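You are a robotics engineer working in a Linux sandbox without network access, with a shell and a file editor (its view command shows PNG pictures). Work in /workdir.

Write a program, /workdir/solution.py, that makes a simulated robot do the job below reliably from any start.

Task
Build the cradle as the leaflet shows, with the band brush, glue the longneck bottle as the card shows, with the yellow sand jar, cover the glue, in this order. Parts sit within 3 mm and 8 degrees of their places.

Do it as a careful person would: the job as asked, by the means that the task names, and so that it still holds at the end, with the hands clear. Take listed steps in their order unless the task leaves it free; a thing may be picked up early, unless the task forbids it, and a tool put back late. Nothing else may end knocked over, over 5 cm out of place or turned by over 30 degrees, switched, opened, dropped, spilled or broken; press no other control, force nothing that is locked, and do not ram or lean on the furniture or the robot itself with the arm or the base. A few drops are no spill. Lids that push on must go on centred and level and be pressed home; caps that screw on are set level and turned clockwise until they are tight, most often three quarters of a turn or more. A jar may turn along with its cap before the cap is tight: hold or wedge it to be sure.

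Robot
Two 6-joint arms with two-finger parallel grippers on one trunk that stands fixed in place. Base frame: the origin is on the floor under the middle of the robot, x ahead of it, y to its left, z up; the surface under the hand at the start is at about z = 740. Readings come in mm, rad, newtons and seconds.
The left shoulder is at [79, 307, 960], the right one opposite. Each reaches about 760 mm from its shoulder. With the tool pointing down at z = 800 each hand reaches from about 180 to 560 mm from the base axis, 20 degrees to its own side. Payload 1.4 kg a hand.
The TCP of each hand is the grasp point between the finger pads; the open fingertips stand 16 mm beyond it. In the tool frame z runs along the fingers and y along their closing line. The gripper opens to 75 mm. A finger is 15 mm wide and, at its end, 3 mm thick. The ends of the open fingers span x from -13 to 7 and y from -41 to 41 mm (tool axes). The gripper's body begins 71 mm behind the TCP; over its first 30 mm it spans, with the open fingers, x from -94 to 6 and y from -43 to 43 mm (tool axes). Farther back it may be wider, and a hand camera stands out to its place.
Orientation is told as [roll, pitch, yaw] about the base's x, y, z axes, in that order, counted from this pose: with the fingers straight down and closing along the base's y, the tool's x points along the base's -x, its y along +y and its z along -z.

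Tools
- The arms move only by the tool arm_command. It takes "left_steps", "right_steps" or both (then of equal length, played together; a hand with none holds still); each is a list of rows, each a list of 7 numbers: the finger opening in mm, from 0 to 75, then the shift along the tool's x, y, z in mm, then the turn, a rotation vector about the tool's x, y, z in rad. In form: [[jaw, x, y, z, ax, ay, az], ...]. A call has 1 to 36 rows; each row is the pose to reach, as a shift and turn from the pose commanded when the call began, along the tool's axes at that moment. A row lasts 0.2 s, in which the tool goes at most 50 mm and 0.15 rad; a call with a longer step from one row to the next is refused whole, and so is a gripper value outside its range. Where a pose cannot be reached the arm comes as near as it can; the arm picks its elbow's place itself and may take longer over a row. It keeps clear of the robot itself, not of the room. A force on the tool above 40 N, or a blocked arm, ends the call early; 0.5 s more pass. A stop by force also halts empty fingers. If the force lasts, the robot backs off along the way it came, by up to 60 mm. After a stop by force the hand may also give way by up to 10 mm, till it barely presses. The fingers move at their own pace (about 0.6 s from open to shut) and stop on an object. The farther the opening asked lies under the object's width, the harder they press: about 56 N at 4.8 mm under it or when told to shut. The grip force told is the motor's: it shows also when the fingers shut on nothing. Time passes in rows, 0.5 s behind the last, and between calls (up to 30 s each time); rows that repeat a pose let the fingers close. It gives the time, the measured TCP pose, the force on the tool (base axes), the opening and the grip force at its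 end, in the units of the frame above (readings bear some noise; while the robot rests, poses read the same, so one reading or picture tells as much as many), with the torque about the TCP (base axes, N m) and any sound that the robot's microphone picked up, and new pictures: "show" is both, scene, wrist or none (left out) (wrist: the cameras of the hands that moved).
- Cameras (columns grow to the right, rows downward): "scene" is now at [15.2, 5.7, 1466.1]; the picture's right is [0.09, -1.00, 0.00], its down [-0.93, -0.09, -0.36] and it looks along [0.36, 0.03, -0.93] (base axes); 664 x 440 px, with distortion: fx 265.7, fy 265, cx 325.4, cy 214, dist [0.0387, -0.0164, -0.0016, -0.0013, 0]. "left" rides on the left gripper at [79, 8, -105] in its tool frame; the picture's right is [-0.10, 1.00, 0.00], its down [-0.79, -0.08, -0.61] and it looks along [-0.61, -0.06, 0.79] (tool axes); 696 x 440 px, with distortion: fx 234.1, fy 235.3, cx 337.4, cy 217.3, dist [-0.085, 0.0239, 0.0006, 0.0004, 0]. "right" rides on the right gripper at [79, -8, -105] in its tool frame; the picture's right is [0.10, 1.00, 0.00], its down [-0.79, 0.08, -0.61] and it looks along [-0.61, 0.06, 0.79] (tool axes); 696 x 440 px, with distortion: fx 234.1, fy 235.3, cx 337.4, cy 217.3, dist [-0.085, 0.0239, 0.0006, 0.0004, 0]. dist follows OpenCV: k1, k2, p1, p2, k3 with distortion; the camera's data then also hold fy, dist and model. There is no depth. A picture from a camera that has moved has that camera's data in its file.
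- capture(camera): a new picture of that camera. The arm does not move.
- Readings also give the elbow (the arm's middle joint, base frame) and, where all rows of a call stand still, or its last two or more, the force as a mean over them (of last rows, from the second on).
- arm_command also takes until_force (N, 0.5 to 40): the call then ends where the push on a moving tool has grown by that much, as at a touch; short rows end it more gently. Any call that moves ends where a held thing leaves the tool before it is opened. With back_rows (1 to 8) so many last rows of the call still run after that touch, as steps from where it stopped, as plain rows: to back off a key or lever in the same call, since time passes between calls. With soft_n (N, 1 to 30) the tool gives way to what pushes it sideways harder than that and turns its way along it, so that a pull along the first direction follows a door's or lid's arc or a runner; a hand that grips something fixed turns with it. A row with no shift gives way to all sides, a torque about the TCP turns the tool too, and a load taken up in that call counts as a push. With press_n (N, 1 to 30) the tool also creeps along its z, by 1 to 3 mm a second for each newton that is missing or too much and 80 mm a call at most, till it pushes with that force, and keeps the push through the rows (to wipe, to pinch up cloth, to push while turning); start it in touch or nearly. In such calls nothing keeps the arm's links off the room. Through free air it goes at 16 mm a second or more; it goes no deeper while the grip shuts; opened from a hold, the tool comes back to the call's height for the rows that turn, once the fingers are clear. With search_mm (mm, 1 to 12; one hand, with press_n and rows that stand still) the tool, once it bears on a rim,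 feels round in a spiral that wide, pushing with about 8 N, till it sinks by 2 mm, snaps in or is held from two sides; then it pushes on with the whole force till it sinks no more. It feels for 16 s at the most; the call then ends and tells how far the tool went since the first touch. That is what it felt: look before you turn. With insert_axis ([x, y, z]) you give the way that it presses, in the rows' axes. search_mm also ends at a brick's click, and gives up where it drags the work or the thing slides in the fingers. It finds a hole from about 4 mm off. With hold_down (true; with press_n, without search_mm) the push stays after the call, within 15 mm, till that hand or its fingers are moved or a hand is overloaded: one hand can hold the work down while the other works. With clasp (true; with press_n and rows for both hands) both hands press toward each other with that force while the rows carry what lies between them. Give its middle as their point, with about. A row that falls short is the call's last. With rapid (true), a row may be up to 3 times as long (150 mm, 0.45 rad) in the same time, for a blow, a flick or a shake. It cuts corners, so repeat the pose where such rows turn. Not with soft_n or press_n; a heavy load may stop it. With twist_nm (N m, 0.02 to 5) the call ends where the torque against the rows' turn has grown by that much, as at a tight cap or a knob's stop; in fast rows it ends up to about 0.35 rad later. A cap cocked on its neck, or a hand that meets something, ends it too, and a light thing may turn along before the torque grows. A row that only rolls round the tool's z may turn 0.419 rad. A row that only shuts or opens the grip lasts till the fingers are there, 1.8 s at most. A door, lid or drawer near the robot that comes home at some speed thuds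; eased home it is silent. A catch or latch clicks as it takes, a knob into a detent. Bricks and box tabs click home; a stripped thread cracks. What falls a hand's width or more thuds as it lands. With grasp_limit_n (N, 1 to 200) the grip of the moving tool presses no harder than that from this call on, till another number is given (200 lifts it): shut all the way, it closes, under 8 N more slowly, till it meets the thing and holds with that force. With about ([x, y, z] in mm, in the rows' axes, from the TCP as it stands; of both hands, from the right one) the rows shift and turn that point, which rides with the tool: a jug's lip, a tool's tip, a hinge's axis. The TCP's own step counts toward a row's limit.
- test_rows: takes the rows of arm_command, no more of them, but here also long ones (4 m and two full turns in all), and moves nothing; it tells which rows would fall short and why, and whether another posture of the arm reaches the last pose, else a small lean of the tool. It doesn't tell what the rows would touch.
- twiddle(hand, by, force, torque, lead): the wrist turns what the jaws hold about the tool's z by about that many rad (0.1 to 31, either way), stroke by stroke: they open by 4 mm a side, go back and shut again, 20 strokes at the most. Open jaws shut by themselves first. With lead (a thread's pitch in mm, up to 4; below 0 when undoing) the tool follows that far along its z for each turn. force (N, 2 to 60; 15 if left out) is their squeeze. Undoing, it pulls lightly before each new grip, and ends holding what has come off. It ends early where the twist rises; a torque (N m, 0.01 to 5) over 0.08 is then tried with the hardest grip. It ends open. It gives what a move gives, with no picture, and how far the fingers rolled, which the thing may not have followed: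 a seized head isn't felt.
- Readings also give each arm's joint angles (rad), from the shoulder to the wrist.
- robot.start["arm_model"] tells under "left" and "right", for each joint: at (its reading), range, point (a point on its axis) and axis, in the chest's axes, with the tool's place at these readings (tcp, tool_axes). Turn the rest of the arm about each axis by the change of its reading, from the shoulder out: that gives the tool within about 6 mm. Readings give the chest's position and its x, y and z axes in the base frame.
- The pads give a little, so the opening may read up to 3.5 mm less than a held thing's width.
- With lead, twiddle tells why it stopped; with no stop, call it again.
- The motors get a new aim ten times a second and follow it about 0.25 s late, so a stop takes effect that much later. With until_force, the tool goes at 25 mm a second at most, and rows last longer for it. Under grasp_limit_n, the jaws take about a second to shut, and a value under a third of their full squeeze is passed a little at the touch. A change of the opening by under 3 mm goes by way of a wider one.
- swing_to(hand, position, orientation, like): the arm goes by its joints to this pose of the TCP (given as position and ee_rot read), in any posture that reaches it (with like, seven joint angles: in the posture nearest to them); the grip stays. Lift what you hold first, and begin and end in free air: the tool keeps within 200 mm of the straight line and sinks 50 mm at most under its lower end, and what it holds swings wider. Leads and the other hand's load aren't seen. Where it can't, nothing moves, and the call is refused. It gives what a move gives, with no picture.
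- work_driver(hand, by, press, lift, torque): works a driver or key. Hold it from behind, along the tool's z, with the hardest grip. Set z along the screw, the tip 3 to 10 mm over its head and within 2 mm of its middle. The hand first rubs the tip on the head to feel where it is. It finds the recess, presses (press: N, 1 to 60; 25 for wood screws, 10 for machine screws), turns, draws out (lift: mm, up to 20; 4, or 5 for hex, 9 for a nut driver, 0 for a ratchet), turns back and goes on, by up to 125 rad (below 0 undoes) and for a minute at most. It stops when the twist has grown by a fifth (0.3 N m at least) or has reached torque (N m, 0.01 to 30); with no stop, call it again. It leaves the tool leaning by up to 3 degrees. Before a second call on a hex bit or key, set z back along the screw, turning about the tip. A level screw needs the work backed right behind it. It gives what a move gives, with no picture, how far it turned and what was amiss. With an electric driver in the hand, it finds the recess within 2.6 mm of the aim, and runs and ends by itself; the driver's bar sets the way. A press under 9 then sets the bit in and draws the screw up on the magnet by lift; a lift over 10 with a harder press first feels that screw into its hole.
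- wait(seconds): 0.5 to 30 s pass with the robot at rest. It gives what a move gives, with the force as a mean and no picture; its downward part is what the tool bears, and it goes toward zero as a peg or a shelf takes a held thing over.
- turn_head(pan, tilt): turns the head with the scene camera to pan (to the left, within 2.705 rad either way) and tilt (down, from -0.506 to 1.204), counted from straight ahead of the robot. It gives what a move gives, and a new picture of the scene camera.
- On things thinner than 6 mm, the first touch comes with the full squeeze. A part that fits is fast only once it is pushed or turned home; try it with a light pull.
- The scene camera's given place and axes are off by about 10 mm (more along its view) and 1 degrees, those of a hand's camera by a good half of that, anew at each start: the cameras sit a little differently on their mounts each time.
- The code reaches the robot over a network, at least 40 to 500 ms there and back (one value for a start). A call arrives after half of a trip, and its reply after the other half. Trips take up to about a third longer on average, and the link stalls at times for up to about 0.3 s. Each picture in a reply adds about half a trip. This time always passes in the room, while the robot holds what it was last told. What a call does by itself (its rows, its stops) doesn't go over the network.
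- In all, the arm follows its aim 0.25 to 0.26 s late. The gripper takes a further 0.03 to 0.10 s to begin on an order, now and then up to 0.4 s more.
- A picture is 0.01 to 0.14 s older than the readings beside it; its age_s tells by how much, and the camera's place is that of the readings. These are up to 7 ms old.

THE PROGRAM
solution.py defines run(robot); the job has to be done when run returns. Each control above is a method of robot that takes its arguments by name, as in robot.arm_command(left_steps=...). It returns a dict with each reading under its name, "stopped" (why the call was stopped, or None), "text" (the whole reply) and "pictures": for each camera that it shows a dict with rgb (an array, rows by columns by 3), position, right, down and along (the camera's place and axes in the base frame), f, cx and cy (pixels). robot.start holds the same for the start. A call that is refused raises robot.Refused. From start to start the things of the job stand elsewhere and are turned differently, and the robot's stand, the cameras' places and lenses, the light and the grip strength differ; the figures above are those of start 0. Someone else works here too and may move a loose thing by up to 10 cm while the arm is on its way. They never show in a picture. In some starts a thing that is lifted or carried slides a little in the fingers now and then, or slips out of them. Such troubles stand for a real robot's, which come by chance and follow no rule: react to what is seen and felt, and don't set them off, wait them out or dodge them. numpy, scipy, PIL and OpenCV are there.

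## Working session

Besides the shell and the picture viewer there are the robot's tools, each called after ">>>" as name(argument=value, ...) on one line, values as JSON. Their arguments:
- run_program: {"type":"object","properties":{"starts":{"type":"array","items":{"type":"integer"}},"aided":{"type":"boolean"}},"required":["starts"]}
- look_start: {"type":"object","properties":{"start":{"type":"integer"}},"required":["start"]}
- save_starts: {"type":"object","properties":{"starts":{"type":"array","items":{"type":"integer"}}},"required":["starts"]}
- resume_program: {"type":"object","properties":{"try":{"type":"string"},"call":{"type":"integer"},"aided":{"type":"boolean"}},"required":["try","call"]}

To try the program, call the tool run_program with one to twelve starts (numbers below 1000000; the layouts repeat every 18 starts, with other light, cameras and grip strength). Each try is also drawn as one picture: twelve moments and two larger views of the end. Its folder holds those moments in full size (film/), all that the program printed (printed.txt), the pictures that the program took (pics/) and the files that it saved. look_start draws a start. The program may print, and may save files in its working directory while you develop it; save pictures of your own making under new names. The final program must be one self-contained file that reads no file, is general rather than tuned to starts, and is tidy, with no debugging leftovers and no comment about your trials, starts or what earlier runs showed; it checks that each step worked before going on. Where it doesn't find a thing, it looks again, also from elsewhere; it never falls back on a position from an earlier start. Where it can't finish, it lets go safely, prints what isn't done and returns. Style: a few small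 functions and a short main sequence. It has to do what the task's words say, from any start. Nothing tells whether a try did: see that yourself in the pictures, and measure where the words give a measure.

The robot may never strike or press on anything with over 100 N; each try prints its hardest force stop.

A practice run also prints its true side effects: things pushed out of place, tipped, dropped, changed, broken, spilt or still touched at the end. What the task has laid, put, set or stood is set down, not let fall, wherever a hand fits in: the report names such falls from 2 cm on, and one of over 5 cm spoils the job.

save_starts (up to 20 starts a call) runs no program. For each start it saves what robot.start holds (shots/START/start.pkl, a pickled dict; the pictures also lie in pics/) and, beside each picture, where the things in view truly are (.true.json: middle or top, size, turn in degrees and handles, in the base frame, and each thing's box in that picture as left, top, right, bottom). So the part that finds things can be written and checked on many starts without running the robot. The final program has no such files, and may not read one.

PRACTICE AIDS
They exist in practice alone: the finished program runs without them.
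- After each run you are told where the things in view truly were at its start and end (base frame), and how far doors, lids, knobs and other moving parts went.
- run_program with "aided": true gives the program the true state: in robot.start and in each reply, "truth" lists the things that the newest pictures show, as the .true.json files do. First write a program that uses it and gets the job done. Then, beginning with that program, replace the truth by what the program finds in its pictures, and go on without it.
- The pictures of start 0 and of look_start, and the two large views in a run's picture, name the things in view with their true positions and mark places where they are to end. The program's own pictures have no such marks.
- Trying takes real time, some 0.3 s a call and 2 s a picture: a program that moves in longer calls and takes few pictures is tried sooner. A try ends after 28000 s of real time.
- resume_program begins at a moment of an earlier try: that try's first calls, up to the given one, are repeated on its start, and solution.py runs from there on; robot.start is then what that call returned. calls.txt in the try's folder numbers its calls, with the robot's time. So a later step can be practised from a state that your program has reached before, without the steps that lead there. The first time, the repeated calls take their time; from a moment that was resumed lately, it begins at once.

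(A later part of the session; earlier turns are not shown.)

View /workdir/tmp/v.png

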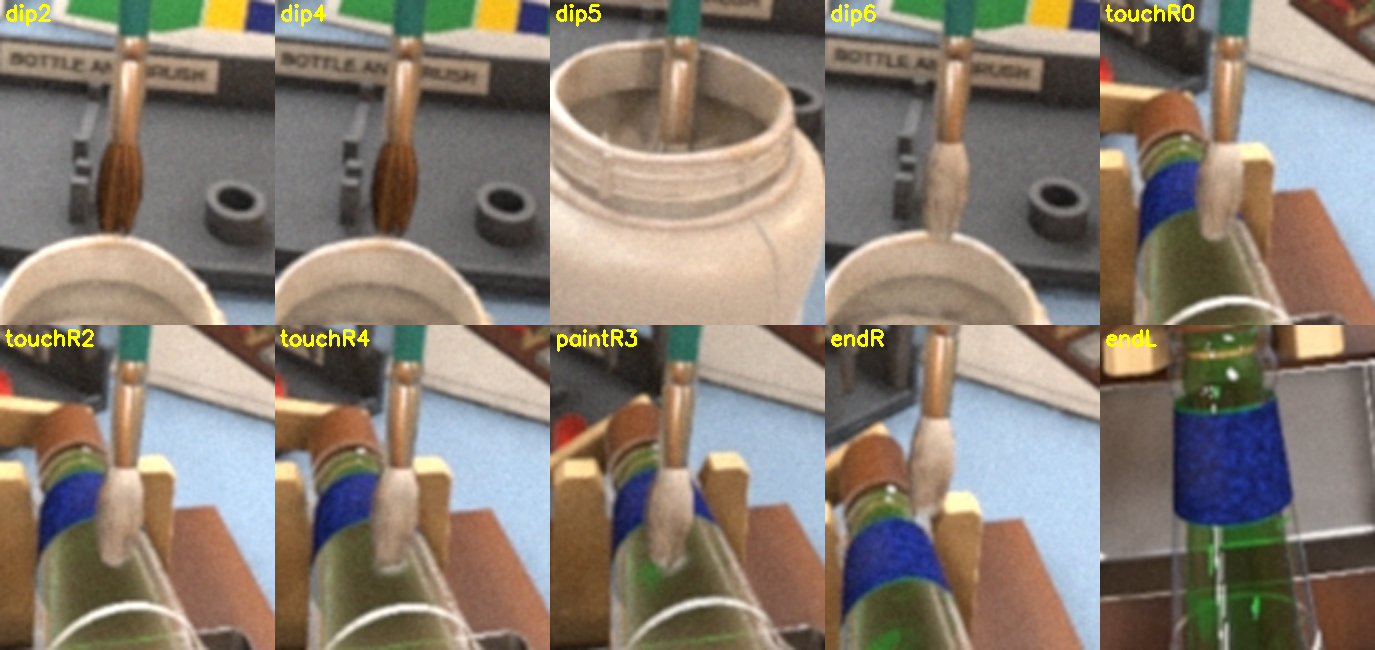

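```bash
cd /workdir && ls -la . src dev && wc -l src/*.py && cat src/a_geometry.py src/b_shapes.py
```

```text
.:
total 108
drwxr-xr-x  9 agent agent  4096 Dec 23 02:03 .
drwxr-xr-x 22 root  root   4096 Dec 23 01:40 ..
drwxr-xr-x  2 agent agent  4096 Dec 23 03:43 dev
drwxr-xr-x  2 agent agent  4096 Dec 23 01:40 pics
drwxr-xr-x 34 agent agent  4096 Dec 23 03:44 runs
drwxr-xr-x 20 agent agent  4096 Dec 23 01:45 shots
-rw-r--r--  1 agent agent 66349 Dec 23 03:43 solution.py
drwxr-xr-x  2 agent agent  4096 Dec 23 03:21 src
drwxr-xr-x  3 agent agent  4096 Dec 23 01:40 start0
drwxr-xr-x  3 agent agent  4096 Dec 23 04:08 tmp

dev:
total 88
drwxr-xr-x 2 agent agent 4096 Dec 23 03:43 .
drwxr-xr-x 9 agent agent 4096 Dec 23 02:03 ..
-rwxr-xr-x 1 agent agent  366 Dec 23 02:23 build.sh
-rw-r--r-- 1 agent agent 4844 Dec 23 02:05 calib.py
-rw-r--r-- 1 agent agent 5832 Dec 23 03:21 debug.py
-rw-r--r-- 1 agent agent 1071 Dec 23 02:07 e1.py
-rw-r--r-- 1 agent agent 1406 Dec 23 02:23 e2.py
-rw-r--r-- 1 agent agent 2983 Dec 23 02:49 e3.py
-rw-r--r-- 1 agent agent 2726 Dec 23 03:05 e4.py
-rw-r--r-- 1 agent agent  861 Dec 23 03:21 e5.py
-rw-r--r-- 1 agent agent 2295 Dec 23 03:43 e6.py
-rw-r--r-- 1 agent agent 3009 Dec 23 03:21 fake.py
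-rw-r--r-- 1 agent agent  429 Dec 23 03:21 fake_more.py
-rw-r--r-- 1 agent agent  354 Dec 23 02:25 fits.py
-rw-r--r-- 1 agent agent  463 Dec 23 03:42 lib.py
-rw-r--r-- 1 agent agent 3769 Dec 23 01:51 lib0.py
-rw-r--r-- 1 agent agent 1099 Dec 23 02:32 slips.py
-rwxr-xr-x 1 agent agent  464 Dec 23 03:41 tail.sh
-rw-r--r-- 1 agent agent  487 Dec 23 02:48 track.py
-rw-r--r-- 1 agent agent 3819 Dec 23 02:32 view.py

src:
total 76
drwxr-xr-x 2 agent agent  4096 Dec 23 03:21 .
drwxr-xr-x 9 agent agent  4096 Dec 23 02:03 ..
-rw-r--r-- 1 agent agent  5662 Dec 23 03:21 a_geometry.py
-rw-r--r-- 1 agent agent  3175 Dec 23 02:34 b_shapes.py
-rw-r--r-- 1 agent agent 12386 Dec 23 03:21 c_vision.py
-rw-r--r-- 1 agent agent 11825 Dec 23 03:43 d_arm.py
-rw-r--r-- 1 agent agent  7019 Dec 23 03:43 e_plan.py
-rw-r--r-- 1 agent agent  3984 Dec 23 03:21 f_bench.py
-rw-r--r-- 1 agent agent  7054 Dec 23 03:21 g_handle.py
-rw-r--r-- 1 agent agent  7109 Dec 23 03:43 i_build.py
  161 src/a_geometry.py
   49 src/b_shapes.py
  249 src/c_vision.py
  230 src/d_arm.py
  140 src/e_plan.py
   57 src/f_bench.py
  168 src/g_handle.py
  153 src/i_build.py
 1207 total
"""Builds the bottle cradle, glues the next band of the bottle and covers the glue with sand.

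Every thing has a small solid model.  The models' edges are fitted to the pictures, and one Kalman
filter keeps the places of all things together with the errors of the arms and of the cameras.
Lengths are in mm; poses are 4 x 4 matrices in the base frame.
"""
import collections
import functools
import itertools

import cv2
import numpy as np
from scipy.spatial.transform import Rotation

cv2.setNumThreads(1)
TABLE = 740.0
DEG = np.pi / 180
RANDOM = np.random.default_rng(0)


class Trouble(Exception):
    """A step did not work."""


# ---------------------------------------------------------------- poses

def shift(x=0.0, y=0.0, z=0.0):
    return np.array([[1, 0, 0, x], [0, 1, 0, y], [0, 0, 1, z], [0, 0, 0, 1.0]])


def turn(axis, angle):
    pose, i, j = np.eye(4), (axis + 1) % 3, (axis + 2) % 3
    pose[i, i] = pose[j, j] = np.cos(angle)
    pose[j, i] = np.sin(angle)
    pose[i, j] = -pose[j, i]
    return pose


def rx(degrees):
    return turn(0, degrees * DEG)


def ry(degrees):
    return turn(1, degrees * DEG)


def rz(degrees):
    return turn(2, degrees * DEG)


inv, norm = np.linalg.inv, np.linalg.norm


def from_step(step):
    """The pose for a shift and a rotation vector."""
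    pose = shift(*step[:3])
    pose[:3, :3] = cv2.Rodrigues(np.array(step[3:], float))[0]
    return pose


def to_step(pose):
    return np.r_[pose[:3, 3], Rotation.from_matrix(pose[:3, :3]).as_rotvec()]


def apply(pose, points):
    return np.asarray(points) @ pose[:3, :3].T + pose[:3, 3]


def unit(vectors):
    return vectors / (norm(vectors, axis=-1, keepdims=True) + 1e-12)


def heading(vector):
    return np.arctan2(vector[1], vector[0]) / DEG


def wrapped(degrees):
    return (degrees + 180) % 360 - 180


# ---------------------------------------------------------------- solids

class Solid:
    """Edges (two ends and the normals of both faces), which of them are sharp, triangles that hide things,
    and boxes to keep clear of (middle, half size, and which two axes span a round section)."""

    def __init__(self, edges=(), sharp=(), triangles=(), boxes=()):
        self.edges = np.reshape(edges, (-1, 4, 3))
        self.sharp = np.array(sharp, bool)
        self.triangles = np.reshape(triangles, (-1, 3, 3))
        self.boxes = np.reshape(boxes, (-1, 3, 3))

    def __add__(self, other):
        return Solid(np.r_[self.edges, other.edges], np.r_[self.sharp, other.sharp],
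                     np.r_[self.triangles, other.triangles], np.r_[self.boxes, other.boxes])

    def points(self):
        """Some points all over its edges."""
        points = np.concatenate([np.linspace(a, b, int(norm(b - a) / 20) + 1, endpoint=False) for a, b in self.edges[:, :2]])
        return points[np.unique(np.round(points / 10), axis=0, return_index=True)[1]]

    def unmarked(self):
        return Solid(triangles=self.triangles, boxes=self.boxes)

    def see_through(self):
        return Solid(self.edges, self.sharp, boxes=self.boxes)

    def hollow(self, wall, floor):
        """The same with a floor and four walls in place of its one box, which stands on the origin."""
        x, y, z = self.boxes[0, 1] * (1, 1, 2)
        parts = [(-x, x, -y, y, 0, floor), (-x, wall - x, -y, y, 0, z), (x - wall, x, -y, y, 0, z),
                 (-x, x, -y, wall - y, 0, z), (-x, x, y - wall, y, 0, z)]
        return Solid(self.edges, self.sharp, self.triangles, [block(*part).boxes for part in parts])


def loft(rings, crease=50, stride=1):
    """The solid through rings of corners that run anticlockwise about the way from ring to ring."""
    rings = np.array(rings, float)
    after = np.roll(rings, -1, 1)
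    sides = unit(np.cross(after[1:] - rings[:-1], rings[1:] - after[:-1]))
    caps = unit(np.cross(rings, after).sum(1, keepdims=True)) * np.ones_like(rings)
    faces = np.r_[-caps[:1], sides, caps[-1:]]
    edges = np.r_[np.stack([rings, after, faces[:-1], faces[1:]], 2).reshape(-1, 4, 3),
                  np.stack([rings[:-1], rings[1:], sides, np.roll(sides, 1, 1)], 2).reshape(-1, 4, 3)]
    few = rings[:, ::stride]
    few = np.r_[few[:1, :1] * np.ones_like(few[:1]), few, few[-1:, :1] * np.ones_like(few[:1])]
    after = np.roll(few, -1, 1)
    triangles = np.r_[np.stack([few[:-1], after[:-1], after[1:]], 2)[1:], np.stack([few[:-1], after[1:], few[1:]], 2)[:-1]]
    low, high = rings.min((0, 1)), rings.max((0, 1))
    box = (low + high) / 2, (high - low) / 2, (abs(caps[0, 0]) < 0.5) * (stride > 1)
    return Solid(edges, (edges[:, 2] * edges[:, 3]).sum(1) < np.cos(crease * DEG), triangles, box)


def lathe(profile, pose=np.eye(4), crease=50):
    """A turned solid from (height, radius) pairs."""
    angle = np.arange(36) * 10 * DEG
    rings = [np.c_[r * np.cos(angle), r * np.sin(angle), np.full(36, z)] for z, r in profile]
    return loft(apply(pose, rings), crease, stride=3)


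def oblong(x0, x1, y0, y1, z):
    return [(x0, y0, z), (x1, y0, z), (x1, y1, z), (x0, y1, z)]


def block(x0, x1, y0, y1, z0, z1):
    return loft([oblong(x0, x1, y0, y1, z) for z in (z0, z1)])


def plate(half, thickness):
    """An upright plate across x from one half of its outline: (y, z) pairs from the foot to the top."""
    outline = [(0, 0)] + list(half) + [(-y, z) for y, z in half[::-1]]
    return loft([[(x, y, z) for y, z in outline] for x in (-thickness / 2, thickness / 2)])


def mark(corners):
    """A closed line on a face that looks up."""
    up = (0, 0, 1)
    return Solid([(a, b, up, up) for a, b in zip(corners, np.roll(corners, -1, 0))], [True] * len(corners))


# ---------------------------------------------------------------- the things of the job

ALONG_X = ry(90)
SLOTS = [(-136.6, 0, 9.6, 32.5), (-117.6, 0, 9.6, 70.6), (-24.6, 0, 9.6, 70.6),
         (42.1, 0, 63.2, 105.5), (42.1, 62.1, 74.7, 5.3), (89.1, 0, 9.6, 48.5)]
BED = sum((mark(oblong(x - dx / 2, x + dx / 2, y - dy / 2, y + dy / 2, 0)) for x, y, dx, dy in SLOTS),
          block(-150, 150, -72, 72, -16, 0))
CHEEK = plate([(34.5, 0), (34.5, 10.8), (44.9, 10.8), (44.9, 39.1), (41.8, 41.7), (29.9, 41.7), (27.5, 37.5),
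               (27.5, 26.6), (20.4, 26.6), (20.4, 32.3), (18.8, 35.6), (10, 28.8)], 8.7)
FORK = plate([(23.7, 0), (23.7, 11), (29.8, 11), (29.8, 65.4), (27.2, 69), (17.7, 69), (13.8, 55.9), (6.3, 48.4)], 8.7)
STOP = (plate([(15.5, 0), (15.5, 11), (23.7, 11), (23.7, 73.8), (13.9, 85.7)], 8.7)
        + lathe([(-6, 14.9), (6, 14.9)], shift(z=63.7) @ ALONG_X))
GUARD = plate([(37.1, 0), (37.1, 88.3), (29.2, 95.9)], 4.7)
ROLLER = lathe([(-41, 10), (-40, 11), (40, 11), (41, 10)], ALONG_X) + lathe([(-54.4, 2.5), (54.4, 2.5)], ALONG_X)
PAN = loft([[(26 * np.sign(np.cos(q)) + 5 * np.cos(q + a), 47 * np.sign(np.sin(q)) + 5 * np.sin(q + a), z)
             for q in np.arange(45, 360, 90) * DEG for a in np.arange(-45, 46, 30) * DEG] for z in (0, 22)]).hollow(1, 1)
BOTTLE = (lathe([(0, 27.5), (4, 30.2), (118, 30.2), (128, 27.8), (142, 20.7)], ALONG_X, 80)
          + lathe([(142, 20.7), (152, 18), (162, 17), (184.7, 15.2)], ALONG_X, 179)
          + lathe([(184.7, 15.1), (208, 13.2)], ALONG_X) + lathe([(208, 13.1), (227.5, 13.1)], ALONG_X))
CRANK = (lathe([(0, 7.5), (2, 9), (14.2, 9)], ALONG_X) + lathe([(14.2, 11.8), (40.7, 11.8)], ALONG_X)
         + block(40.7, 48.3, -8.9, 36, -7.1, 7.1) + lathe([(48.3, 6.8), (72.2, 6.8), (73.7, 5.3)], shift(y=27.2) @ ALONG_X))
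BRUSH = lathe([(-91.5, 1), (-87, 4.5), (-81, 5.3), (-72, 2.4), (-50, 3.2), (-35, 4.3), (20, 3.6), (70, 2.6), (91, 1.8)],
              ALONG_X, 60)
GLUE_JAR = (lathe([(0, 30), (5, 32.4), (68, 32.4), (76, 30), (80.7, 23.7)], crease=80)
            + lathe([(80.7, 23.7), (93.6, 23.7)]))
SAND_JAR = lathe([(0, 21), (3, 22.8), (62, 22.8), (68, 21.5), (77.3, 21.5)], crease=70)


def tray(half_depth):
    return (block(-130, 130, -half_depth, half_depth, 0, 10.5).see_through().hollow(4.3, 6)
            + block(-130, 130, half_depth - 5.3, half_depth, 6, 42)
            + mark(oblong(-125.7, 125.7, 4.3 - half_depth, half_depth - 4.3, 10.5)))


# Sections of a finger: z, its back and front in x, its inner and outer face in y.
FINGER = np.array([(-60, -66, 8.9, 2.3, 23.4), (-49.5, -64.5, 5.9, 3.4, 23.1), (-12.2, -30.3, 5.7, 1, 7.6),
                   (1.5, -18.2, 5.6, 0.2, 5.2), (15.4, -5.7, 5.4, 0.2, 2.8)])


def finger_rings(sections, opening, side):
    half = 0.504 * opening
    return np.array([[(back, half + inner, z), (front, half + inner, z), (front, half + outer, z),
                      (back, half + inner + 1.5, z)][::side] for z, back, front, inner, outer in sections]) * (1, side, 1)


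def gripper(opening):
    return sum((loft(finger_rings(FINGER, opening, side), 179) for side in (1, -1)),
               block(-94, 8, -60, 60, -200, -58).unmarked())
```

```bash
cd /workdir && cat src/c_vision.py src/d_arm.py
```

```text
# ---------------------------------------------------------------- what is known of the room

def spread(xy, z, tilt, yaw):
    """Standard deviations of a pose, from mm and degrees."""
    return np.array([xy, xy, z, tilt * DEG, tilt * DEG, yaw * DEG])


class Room:
    """All frames, with the covariance of their errors."""

    def __init__(self):
        self.frames = []
        self.covariance = np.zeros((0, 0))

    def join(self, frame):
        self.frames.append(frame)
        self.covariance = np.pad(self.covariance, (0, 6))
        return slice(len(self.covariance) - 6, len(self.covariance))

    def triangles(self, but=()):
        return np.concatenate([apply(frame.pose, frame.solid.triangles)
                               for frame in self.frames if frame.local is not None and frame not in but])

    def state(self):
        return [frame.local for frame in self.frames], self.covariance.copy()

    def restore(self, state, change=None):
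        """Returns to a state, corrected by a change of all errors."""
        self.covariance = state[1].copy()
        for frame, local in zip(self.frames, state[0]):
            frame.local = local
            if change is not None and local is not None:
                frame.correct(change[frame.rows])


class Frame:
    """A thing or a camera, placed on its parent (on the floor without one)."""

    def __init__(self, room, name, solid=Solid(), parent=None, local=None):
        self.room, self.name, self.solid, self.parent, self.local = room, name, solid, parent, local
        self.rows = room.join(self)

    @property
    def pose(self):
        return self.parent.pose @ self.local if self.parent else self.local

    @property
    def place(self):
        return self.pose[:3, 3]

    def correct(self, change):
        self.local = self.local @ from_step(change)

    def own_twists(self):
        pose = self.pose
        axes = pose[:3, :3]
        return np.block([[axes, np.cross(pose[:3, 3], axes.T).T], [np.zeros((3, 3)), axes]])

    def twists(self):
        """How each error in the room moves this frame."""
        twists = self.parent.twists() if self.parent else np.zeros((6, len(self.room.covariance)))
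        twists[:, self.rows] += self.own_twists()
        return twists

    def doubt(self, deviations, about=None):
        """Allows for an unseen move, along the frame's own axes or those of another."""
        moves = (inv(self.own_twists()) @ about.own_twists() if about else np.eye(6)) * deviations
        self.room.covariance[self.rows, self.rows] += moves @ moves.T

    def fade(self, keep, deviations):
        """Keeps only a share of what was known of a small passing error."""
        self.local = from_step(keep * to_step(self.local))
        self.room.covariance[self.rows] *= keep
        self.room.covariance[:, self.rows] *= keep
        self.doubt(deviations * np.sqrt(1 - keep ** 2))

    def assume(self, parent, local, deviations, about=None):
        """Forgets what was known of this frame."""
        self.parent, self.local = parent, local
        self.room.covariance[self.rows] = self.room.covariance[:, self.rows] = 0
        self.doubt(deviations, about)

    def attach(self, parent):
        """From now on the frame moves with another parent."""
        mix = np.eye(len(self.room.covariance))
        mix[self.rows] = inv(self.own_twists()) @ (self.twists() - (parent.twists() if parent else 0))
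        self.room.covariance = mix @ self.room.covariance @ mix.T
        self.parent, self.local = parent, inv(parent.pose) @ self.pose if parent else self.pose


# ---------------------------------------------------------------- pictures

def sample(image, spots):
    spots = np.float32(spots)
    return cv2.remap(image, spots[..., 0], spots[..., 1], cv2.INTER_LINEAR, borderMode=cv2.BORDER_REPLICATE)


def hidden(points, triangles):
    """Which points lie behind the triangles, all in a camera's axes."""
    a, b, c = triangles.transpose(1, 0, 2)
    normals = np.cross(b - a, c - a)
    offsets = (normals * a).sum(1)
    front = offsets < -1e-6
    rays = np.float32(points - 1.5 * unit(points))
    behind = rays @ np.float32(normals[front].T) < offsets[front]
    for start, end in ((a, b), (b, c), (c, a)):
        behind &= rays @ np.float32(np.cross(start[front], end[front]).T) <= 0
    return behind.any(1)


class Picture:
    """A picture, to which the solids of things are fitted."""

    def __init__(self, camera, data):
        self.camera, self.room, self.rgb = camera, camera.room, data["rgb"]
        self.focus = np.array([data["f"], data.get("fy", data["f"])])
        self.centre = np.array([data["cx"], data["cy"]])
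        self.lens = np.array(data.get("dist", np.zeros(5)), float)
        self.size = np.array(self.rgb.shape[1::-1])
        tone = cv2.GaussianBlur(np.float32(self.rgb), (0, 0), 0.7)
        level = cv2.GaussianBlur(tone.mean(2), (0, 0), 5)[..., None] + 40
        self.slopes = [cv2.Sobel(tone, -1, dx, 1 - dx, scale=1 / 8) / level for dx in (1, 0)]
        self.maps = {}

    def project(self, points):
        """Pixels of points in the camera's axes."""
        depth = np.maximum(points[..., 2], 0.4 * norm(points, axis=-1))
        x, y = points[..., 0] / depth, points[..., 1] / depth
        k1, k2, p1, p2, _ = self.lens
        r2 = x * x + y * y
        gain = 1 + k1 * r2 + k2 * r2 * r2 + 2 * (p1 * y + p2 * x)
        return np.stack([x * gain + p2 * r2, y * gain + p1 * r2], -1) * self.focus + self.centre

    def pixels(self, points):
        return self.project(apply(inv(self.camera.pose), points))

    def shows(self, pixels):
        return ((pixels > 3) & (pixels < self.size - 4)).all(-1)

    def outline(self, thing, triangles, count=220):
        """Points on the visible edges of a thing and the edges' directions, in its own axes."""
        seen = inv(self.camera.pose) @ thing.pose
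        edges = thing.solid.edges
        facing = (edges[:, 2:] * unit(inv(seen)[:3, 3] - edges[:, :2].mean(1))[:, None]).sum(2)
        edges = edges[(facing.max(1) > 0) & ((facing.min(1) <= 0) | thing.solid.sharp & (facing.min(1) > 0.15))]
        lengths = norm(np.diff(self.project(apply(seen, edges[:, :2])), axis=1)[:, 0], axis=1) + 1e-9
        marks = np.arange(0.5, lengths.sum(), max(2.0, lengths.sum() / count))
        which = np.searchsorted(lengths.cumsum(), marks)
        along = edges[which, 1] - edges[which, 0]
        points = edges[which, 1] - along * ((lengths.cumsum()[which] - marks) / lengths[which])[:, None]
        keep = self.shows(self.project(apply(seen, points)))
        keep[keep] = ~hidden(apply(seen, points[keep]), triangles)
        return points[keep], unit(along[keep])

    def outlines(self, things):
        triangles = apply(inv(self.camera.pose), self.room.triangles())
        return [(thing, *self.outline(thing, triangles, 600 // len(things) + 60)) for thing in things]

    def linearise(self, outlines):
        """The outlines' pixels and normals, and how each error in the room moves the pixels."""
        parts, own = [], self.camera.twists()
        for thing, points, directions in outlines:
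            pose = thing.pose
            points = apply(pose, points)
            pixels = self.pixels(points)
            slope = (self.pixels(points[:, None] + 0.01 * np.eye(3)) - pixels[:, None]).transpose(0, 2, 1) * 100
            tangents = unit(np.einsum("nij,nj->ni", slope, directions @ pose[:3, :3].T))
            moves = np.concatenate([slope, np.cross(points[:, None], slope)], 2) @ (thing.twists() - own)
            parts.append((pixels, tangents[:, ::-1] * [1, -1], moves))
        return [np.concatenate(part) for part in zip(*parts)]

    def edge_score(self, pixels, normals, blur):
        """How near the pixels lie to edges with these normals, as a mean over the last axis of points."""
        if not self.maps:
            gx, gy = self.slopes
            xx, xy, yy = (np.einsum("ijk,ijk->ij", a, b) for a, b in ((gx, gx), (gx, gy), (gy, gy)))
            power = xx + yy + 0.02 ** 2
            self.maps[0] = [np.maximum(((xx - yy) * np.cos(a) + 2 * xy * np.sin(a)) / power - 0.5, 0) * 2
                            for a in np.float32(np.arange(8) * np.pi / 4)]
        if blur not in self.maps:
            wide = np.ones((int(blur) // 2 * 2 + 1,) * 2)
            self.maps[blur] = np.array([cv2.GaussianBlur(cv2.dilate(cv2.blur(m, (3, 3)), wide), (0, 0), 0.6 * blur)
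                                        for m in self.maps[0]])
        way = np.int32(np.round(np.arctan2(normals[..., 1], normals[..., 0]) * 8 / np.pi)) % 8
        spots = np.int32(np.clip(pixels + 0.5, 0, self.size - 1))
        return self.maps[blur][way, spots[..., 1], spots[..., 0]].mean(-1)

    def search(self, outlines):
        """The likely change of the errors that lays the outlines best on edges, by annealed sampling."""
        pixels, normals, moves = (part[::len(part) // 150 + 1] for part in self.linearise(outlines))
        values, vectors = np.linalg.eigh(self.room.covariance)
        root = vectors * np.sqrt(np.maximum(values, 0))
        modes, sizes, mix = np.linalg.svd(moves.reshape(-1, len(root)) @ root, full_matrices=False)
        reach = sizes / np.sqrt(len(pixels))
        n = int((reach > 0.7).sum())
        if n == 0:
            return np.zeros(len(root))
        modes, tries = np.float32(modes[:, :n] * sizes[:n]).T, RANDOM.normal(size=(3000, n)) * 1.2
        for blur in [b for b in (8, 8, 4, 4, 4, 2, 2, 2, 1, 1) if b <= max(2, reach[0])]:
            spots = np.float32(pixels) + (np.float32(tries) @ modes).reshape(len(tries), -1, 2)
            scores = self.edge_score(spots, normals, blur) - 0.003 * (tries ** 2).sum(1)
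            best = tries[np.argsort(-scores)[:30]]
            jitter = RANDOM.normal(size=(720, n)) * np.minimum(0.5, 0.6 * blur / reach[:n]) * RANDOM.random((720, 1))
            tries = np.r_[best, np.repeat(best, 24, 0) + jitter]
        return root @ mix[:n].T @ tries[0]

    def nearest_edges(self, pixels, normals, reach):
        """How far along each normal the most likely edge lies, and how clear it is (0 to 1)."""
        steps = np.arange(-2 * reach - 1, 2 * reach + 1.1, 0.5)
        gx, gy = (sample(s, pixels[:, None] + steps[:, None] * normals[:, None]) for s in self.slopes)
        nx, ny = normals.T[:, :, None, None]
        across, along = norm(gx * nx + gy * ny, axis=2), norm(gx * ny - gy * nx, axis=2)
        low, mid, high = across[:, :-2], across[:, 1:-1], across[:, 2:]
        clear = mid ** 2 / (mid ** 2 + 0.025 ** 2) * ((mid >= low) & (mid > high) & (mid > 1.8 * along[:, 1:-1]))
        pick = np.arange(len(pixels)), np.argmax(clear * np.exp(-0.5 * (steps[1:-1] / reach) ** 2), 1)
        peak = np.maximum(across - 0.6 * mid[pick][:, None], 0) * (abs(steps - steps[1:-1][pick[1], None]) < 1.1)
        return (peak @ steps) / (peak.sum(1) + 1e-9), clear[pick]

    def fit(self, *things, need=0.35):
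        """Corrects the room so that the things' edges meet the picture's, if the needed share of them does.

        Returns that share, or 0 with nothing changed.
        """
        before, outlines = self.room.state(), self.outlines(things)
        if sum(len(points) for _, points, _ in outlines) < 15:
            return 0.0
        change, covariance = self.search(outlines), before[1]
        for round_, reach in enumerate((3, 2, 1.5, 1.5, 1, 1)):
            self.room.restore(before, change)
            outlines = self.outlines(things) if round_ in (0, 3) else outlines
            pixels, normals, moves = self.linearise(outlines)
            if len(pixels) < 15:
                self.room.restore(before)
                return 0.0
            gaps, clear = self.nearest_edges(pixels, normals, reach)
            rows = np.einsum("ni,nij->nj", normals, moves)
            weighted = rows.T * clear / (1 + (gaps / (0.6 * reach)) ** 2) ** 2 / EDGE_NOISE ** 2
            after = covariance @ inv(np.eye(len(change)) + weighted @ rows @ covariance)
            change = after @ (weighted @ (gaps + rows @ change))
        share = np.mean((clear > 0.3) & (abs(gaps) < 1))
        self.last = pixels, gaps, clear, share  # DEBUG
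        if share < need:
            self.room.restore(before)
            return 0.0
        self.room.restore((before[0], (after + after.T) / 2), change)
        return share


EDGE_NOISE = 1.0
# ---------------------------------------------------------------- the arms

LINKS = [shift(*link) for link in ((0, 0, 60), (20, 0, 0), (0, 0, 264), (245, 0, 60), (0, 0, -74), (0, 0, 0))]
AXES = (2, 1, 1, 1, 0, 2)
DOWN = ry(180)
UP = np.array([0, 0, 1.0])
WRIST = np.arange(6) > 2
FLANGE = shift(-44, 0, -166.3) @ DOWN
LOWEST = np.array([-2.5, -1.536, -1.15, -3.107, -1.536, -2.059])
HIGHEST = np.array([2.5, 2.059, 1.483, -0.035, 1.536, 2.059])
BACKLASH = np.array([4.7, 1.3, 1.3, 1.3, 1.3, 1.3]) / 1000
FRICTION = np.array([(4.3, 21, 12, 14, 15, 13), (4, 28, 20, 14, 15, 13)]) / 1000
STIFFNESS = np.array([80, 80, 80, 10, 10, 10]) * 1000.0
CAMERA_MOUNTS = {"left": (79, 8, -105, -0.497, -0.5475, 1.602), "right": (79, -8, -105, -0.5335, -0.4837, 1.4157)}
PASSING_ERROR = spread(0.9, 0.8, 0.15, 0.15)


def chain(angles):
    """The poses of the six joints and of the tool, from the arm's foot."""
    poses = [np.eye(4)]
    for link, axis, angle in zip(LINKS, AXES, angles):
        poses.append(poses[-1] @ link @ turn(axis, angle))
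    return np.array(poses[1:] + [poses[-1] @ FLANGE])


def unchain(pose):
    """The joint angles that give the tool this pose, or None if it is too far."""
    wrist = inv(LINKS[0]) @ pose @ inv(FLANGE)
    swing = np.arctan2(wrist[1, 3], wrist[0, 3])
    wrist = turn(2, -swing) @ wrist
    pitch = np.arctan2(wrist[0, 2], wrist[2, 2])
    x, z = wrist[0, 3] - 20 + 74 * np.sin(pitch), wrist[2, 3] + 74 * np.cos(pitch)
    upper, fore = 264, np.hypot(245, 60)
    cosine = (x * x + z * z - upper ** 2 - fore ** 2) / (2 * upper * fore)
    if abs(cosine) > 1:
        return None
    bend = np.arccos(cosine)
    shoulder, elbow = np.arctan2(x, z) - np.arctan2(fore * np.sin(bend), upper + fore * cosine), bend - np.arctan2(245, 60)
    return np.array([swing, shoulder, elbow, pitch - shoulder - elbow,
                     -np.arcsin(np.clip(wrist[1, 2], -1, 1)), np.arctan2(wrist[1, 0], wrist[1, 1])])


def rows_needed(way):
    """How many rows each step between these joint angles takes at full speed."""
    poses = np.array([chain(angles)[-1] for angles in way])
    turns = np.arccos(np.clip(((poses[1:, :3, :3] * poses[:-1, :3, :3]).sum((1, 2)) - 1) / 2, -1, 1))
    return np.max([norm(np.diff(poses[:, :3, 3], axis=0), axis=1) / 48, turns / 0.145,
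                   abs(np.diff(way, axis=0)).max(1) / 0.25], 0) + 1e-9


def resample(way, marks, wanted):
    return np.array([np.interp(wanted, marks, joint) for joint in np.transpose(way)]).T


def paced(way, pace):
    """The way's joint angles row by row, easing in and out."""
    marks = np.r_[0, rows_needed(way).cumsum()]
    row = np.arange(int(marks[-1] / pace + min(3.0, 1 + 3 * marks[-1] / pace)))
    steps = np.minimum(1, np.minimum(0.5 * (row + 1), 0.33 * (row[::-1] + 1)))
    return resample(way, marks, marks[-1] * steps.cumsum() / steps.sum())


class Joints(Frame):
    """The end of an arm; its `local` holds the errors of the joints' readings."""

    readings = np.zeros(6)

    @property
    def pose(self):
        return self.parent.pose @ chain(self.readings + self.local)[-1]

    def correct(self, change):
        self.local = self.local + change

    def own_twists(self, angles=None):
        poses = self.parent.pose @ chain(self.readings + self.local if angles is None else angles)
        axes = poses[range(6), :3, AXES]
        return np.c_[np.cross(poses[:6, :3, 3], axes), axes].T


class Arm:
    """Moves to true poses: it allows for the errors of the readings, for backlash, friction and load."""

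    def __init__(self, robot, room, name, side):
        self.robot, self.name, self.side = robot, name, side
        self.foot, self.joints = Frame(room, "foot"), Joints(room, "joints")
        self.tool, self.camera = Frame(room, "gripper"), Frame(room, "camera")
        self.foot.assume(None, shift(60, 300 * side, 900) @ turn(1, -0.018), (10, 3, 4, 0.004, 0.007, 0.002))
        self.joints.assume(self.foot, np.array([0, 0, 0.01, 0, 0, 0]), (0.008, 0.008, 0.01, 0.05, 0.03, 0.04))
        self.tool.assume(self.joints, np.eye(4), PASSING_ERROR)
        self.camera.assume(self.tool, from_step(CAMERA_MOUNTS[name]), spread(3, 7, 0.5, 0.5))
        self.friction, self.held = FRICTION.copy(), None
        self.note(robot.start, None)
        self.aim, self.jaw = self.motors, self.opening

    @property
    def angles(self):
        return self.joints.readings + self.joints.local

    def note(self, reply, rests):
        """Takes in the readings; `rests` are the joints' readings where each last turned back."""
        q, side = reply[self.name + "_joint angles"], self.side
        self.motors = np.array([-side * q[0], q[1], q[3] - np.pi / 2, q[4] - np.pi / 2, side * (q[5] - np.pi / 2), side * q[6]])
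        readings = self.motors if rests is None else np.clip(rests, self.motors - BACKLASH, self.motors + BACKLASH)
        self.tool.fade(np.exp(-0.08 - norm(readings - self.joints.readings) / 0.3), PASSING_ERROR)
        self.joints.readings, self.reply = readings, reply
        self.opening = reply[self.name + "_gripper_width"]
        self.tool.solid = gripper(self.opening)

    def solve(self, pose, margin=0.04):
        """The true joint angles for a pose of the tool, or None if it is out of reach."""
        angles = unchain(inv(self.foot.pose) @ pose @ inv(self.tool.local))
        return angles if angles is not None and self.leeway(angles) > margin else None

    def leeway(self, angles):
        motors = angles - self.joints.local
        return min((motors - LOWEST).min(), (HIGHEST - motors).min())

    def give(self, angles, push):
        """How far the joints yield to the held thing's weight and to a push (a point of the tool and a force)."""
        loads = [push] if push else []
        if self.held:
            loads.append((apply(self.held.local, self.held.middle), (0, 0, self.held.weight)))
        twists, pose = self.joints.own_twists(angles), self.foot.pose @ chain(angles)[-1]
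        return sum((np.r_[force, np.cross(apply(pose, point), force)] for point, force in loads), np.zeros(6)) @ twists / STIFFNESS

    def steps(self, way, push=None):
        """The rows that lead the joints along a way of true angles."""
        at, self.rests, self.sense, aims = self.joints.readings, self.joints.readings, np.zeros(6), [self.aim]
        for angles, ahead in zip(way, np.r_[way[1:], way[-1:]]):
            wanted = angles - self.joints.local + 0.6 * (ahead - angles) * WRIST
            moves = abs(wanted - at) > (0.001, 0.0015, 0.0015, 0.0005, 0.0005, 0.002)
            sense = np.where(moves, np.sign(wanted - at), self.sense)
            self.rests, self.sense, at = np.where(sense != self.sense, at, self.rests), sense, np.where(moves, wanted, at)
            friction = np.where(sense > 0, *self.friction)
            friction[1] += 6.5e-5 * (norm(chain(angles)[4, :2, 3]) - 400)
            self.wanted = at + sense * BACKLASH
            aims.append(self.wanted + sense * friction + self.give(angles, push))
        marks = np.r_[0, np.ceil(rows_needed(aims)).cumsum()]
        return np.clip(resample(aims, marks, np.arange(marks[-1]) + 1), LOWEST + 0.005, HIGHEST - 0.005)

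    def rows(self, aims):
        origin, self.aim = inv(chain(self.aim)[-1]), aims[-1]
        return [[float(self.jaw), *to_step(origin @ chain(aim)[-1]).tolist()] for aim in aims]

    def send(self, aims, beside=None, **options):
        """Plays the motors' aims, and beside them those for the other arm."""
        plans = {self: aims} if beside is None else {self: aims, self.other: beside}
        rows = np.arange(max(map(len, plans.values())))
        for part in np.split(rows, rows[36::36]):
            reply = self.robot.arm_command(**{arm.name + "_steps": arm.rows(np.take(plan, part, 0, mode="clip"))
                                              for arm, plan in plans.items()}, **options)
            for arm in plans:
                arm.note(reply, arm.rests)
            if reply["stopped"] or "out of reach" in reply["text"]:
                for arm in plans:
                    arm.regain()
                break
        for arm in plans:
            arm.rests = arm.joints.readings
        return reply

    def regain(self):
        """After a call that ended by itself, aims the motors at where they stand."""
        self.aim = np.clip(self.motors, LOWEST + 0.005, HIGHEST - 0.005)
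        pose = shift(60, 300 * self.side, 900) @ chain(self.aim)[-1] @ DOWN
        self.note(self.robot.swing_to(hand=self.name, position=pose[:3, 3].tolist(),
                                      orientation=Rotation.from_matrix(pose[:3, :3]).as_euler("xyz").tolist()), self.rests)

    def follow(self, way, pace=0.8):
        """Moves through free air, and learns the friction from how far the joints fall short."""
        reply = self.send(self.steps(paced([self.angles, *way], pace)))
        if reply["stopped"]:
            raise Trouble(f"the {self.name} arm stopped: {reply['stopped']}")
        short = np.clip(self.sense * (self.wanted - self.motors), -0.005, 0.005)
        self.friction = np.clip(self.friction + 0.2 * short * [self.sense > 0, self.sense < 0], 0.5 * FRICTION, 1.5 * FRICTION)

    def straight(self, start, goal):
        step = to_step(inv(start) @ goal)
        way = [self.solve(start @ from_step(step * t), 0.01) for t in np.linspace(0, 1, int(norm(step) / 10) + 2)[1:]]
        if any(angles is None for angles in way):
            raise Trouble(f"a place is out of the {self.name} arm's reach")
        return way

    def slide(self, *goals, pace=0.25):
        """Moves the tool in straight lines."""
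        poses = [self.tool.pose, *goals]
        self.follow(sum((self.straight(a, b) for a, b in zip(poses, goals)), []), pace)

    def slopes(self, point):
        """How each joint moves a point of the tool and turns the tool."""
        twists = self.joints.own_twists()
        return np.r_[twists[:3] + np.cross(twists[3:].T, apply(self.tool.pose, point)).T, twists[3:]]

    def trim(self, goal, point=(0, 0, 0), loose=UP, within=0.6):
        """Brings a point of the tool close to its place (less so along `loose`), with the wrist alone where that will do."""
        weight = np.diag([1.0, 1, 1, 12, 12, 45]) - 0.75 * np.pad(np.outer(loose, loose), (0, 3))
        for _ in range(3):
            pose, slopes = self.tool.pose, weight @ self.slopes(point) * WRIST
            miss = weight @ np.r_[apply(goal, point) - apply(pose, point), to_step(goal @ inv(pose))[3:]]
            change = np.linalg.pinv(slopes) @ miss
            if norm(miss - slopes @ change) > 1.3 * within:
                self.slide(goal)
            elif norm(slopes @ change) > within:
                self.follow([self.angles + change])
            else:
                return

    def press(self, goal, point, force, shake=None, pace=0.06):
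        """Moves into touch and pushes with a force; then the wrist may shake the point to and fro."""
        way = paced([self.angles, *self.straight(self.tool.pose, goal)], pace)
        if shake is not None:
            phase = np.linspace(0, 5 * np.pi, 16)
            moves = np.c_[np.outer(np.sin(phase), shake[:2]), 0.015 * np.sin(0.8 * phase)] * np.linspace(0.3, 1, 16)[:, None]
            way = np.r_[way, way[-1] + moves @ np.linalg.pinv(self.slopes(point)[[0, 1, 5]] * WRIST).T]
        reply = self.send(self.steps(way, (point, force)))
        self.tool.doubt(spread(1.5, 1, 0.3, 0.3))
        return reply

    def rest(self, rows=1, **options):
        self.rests = self.joints.readings
        return self.send([self.aim] * rows, **options)

    def grip(self, opening, **options):
        self.jaw = opening
        self.rest(**options)

    def look(self):
        return Picture(self.camera, self.rest(show="wrist")["pictures"][self.name])
```

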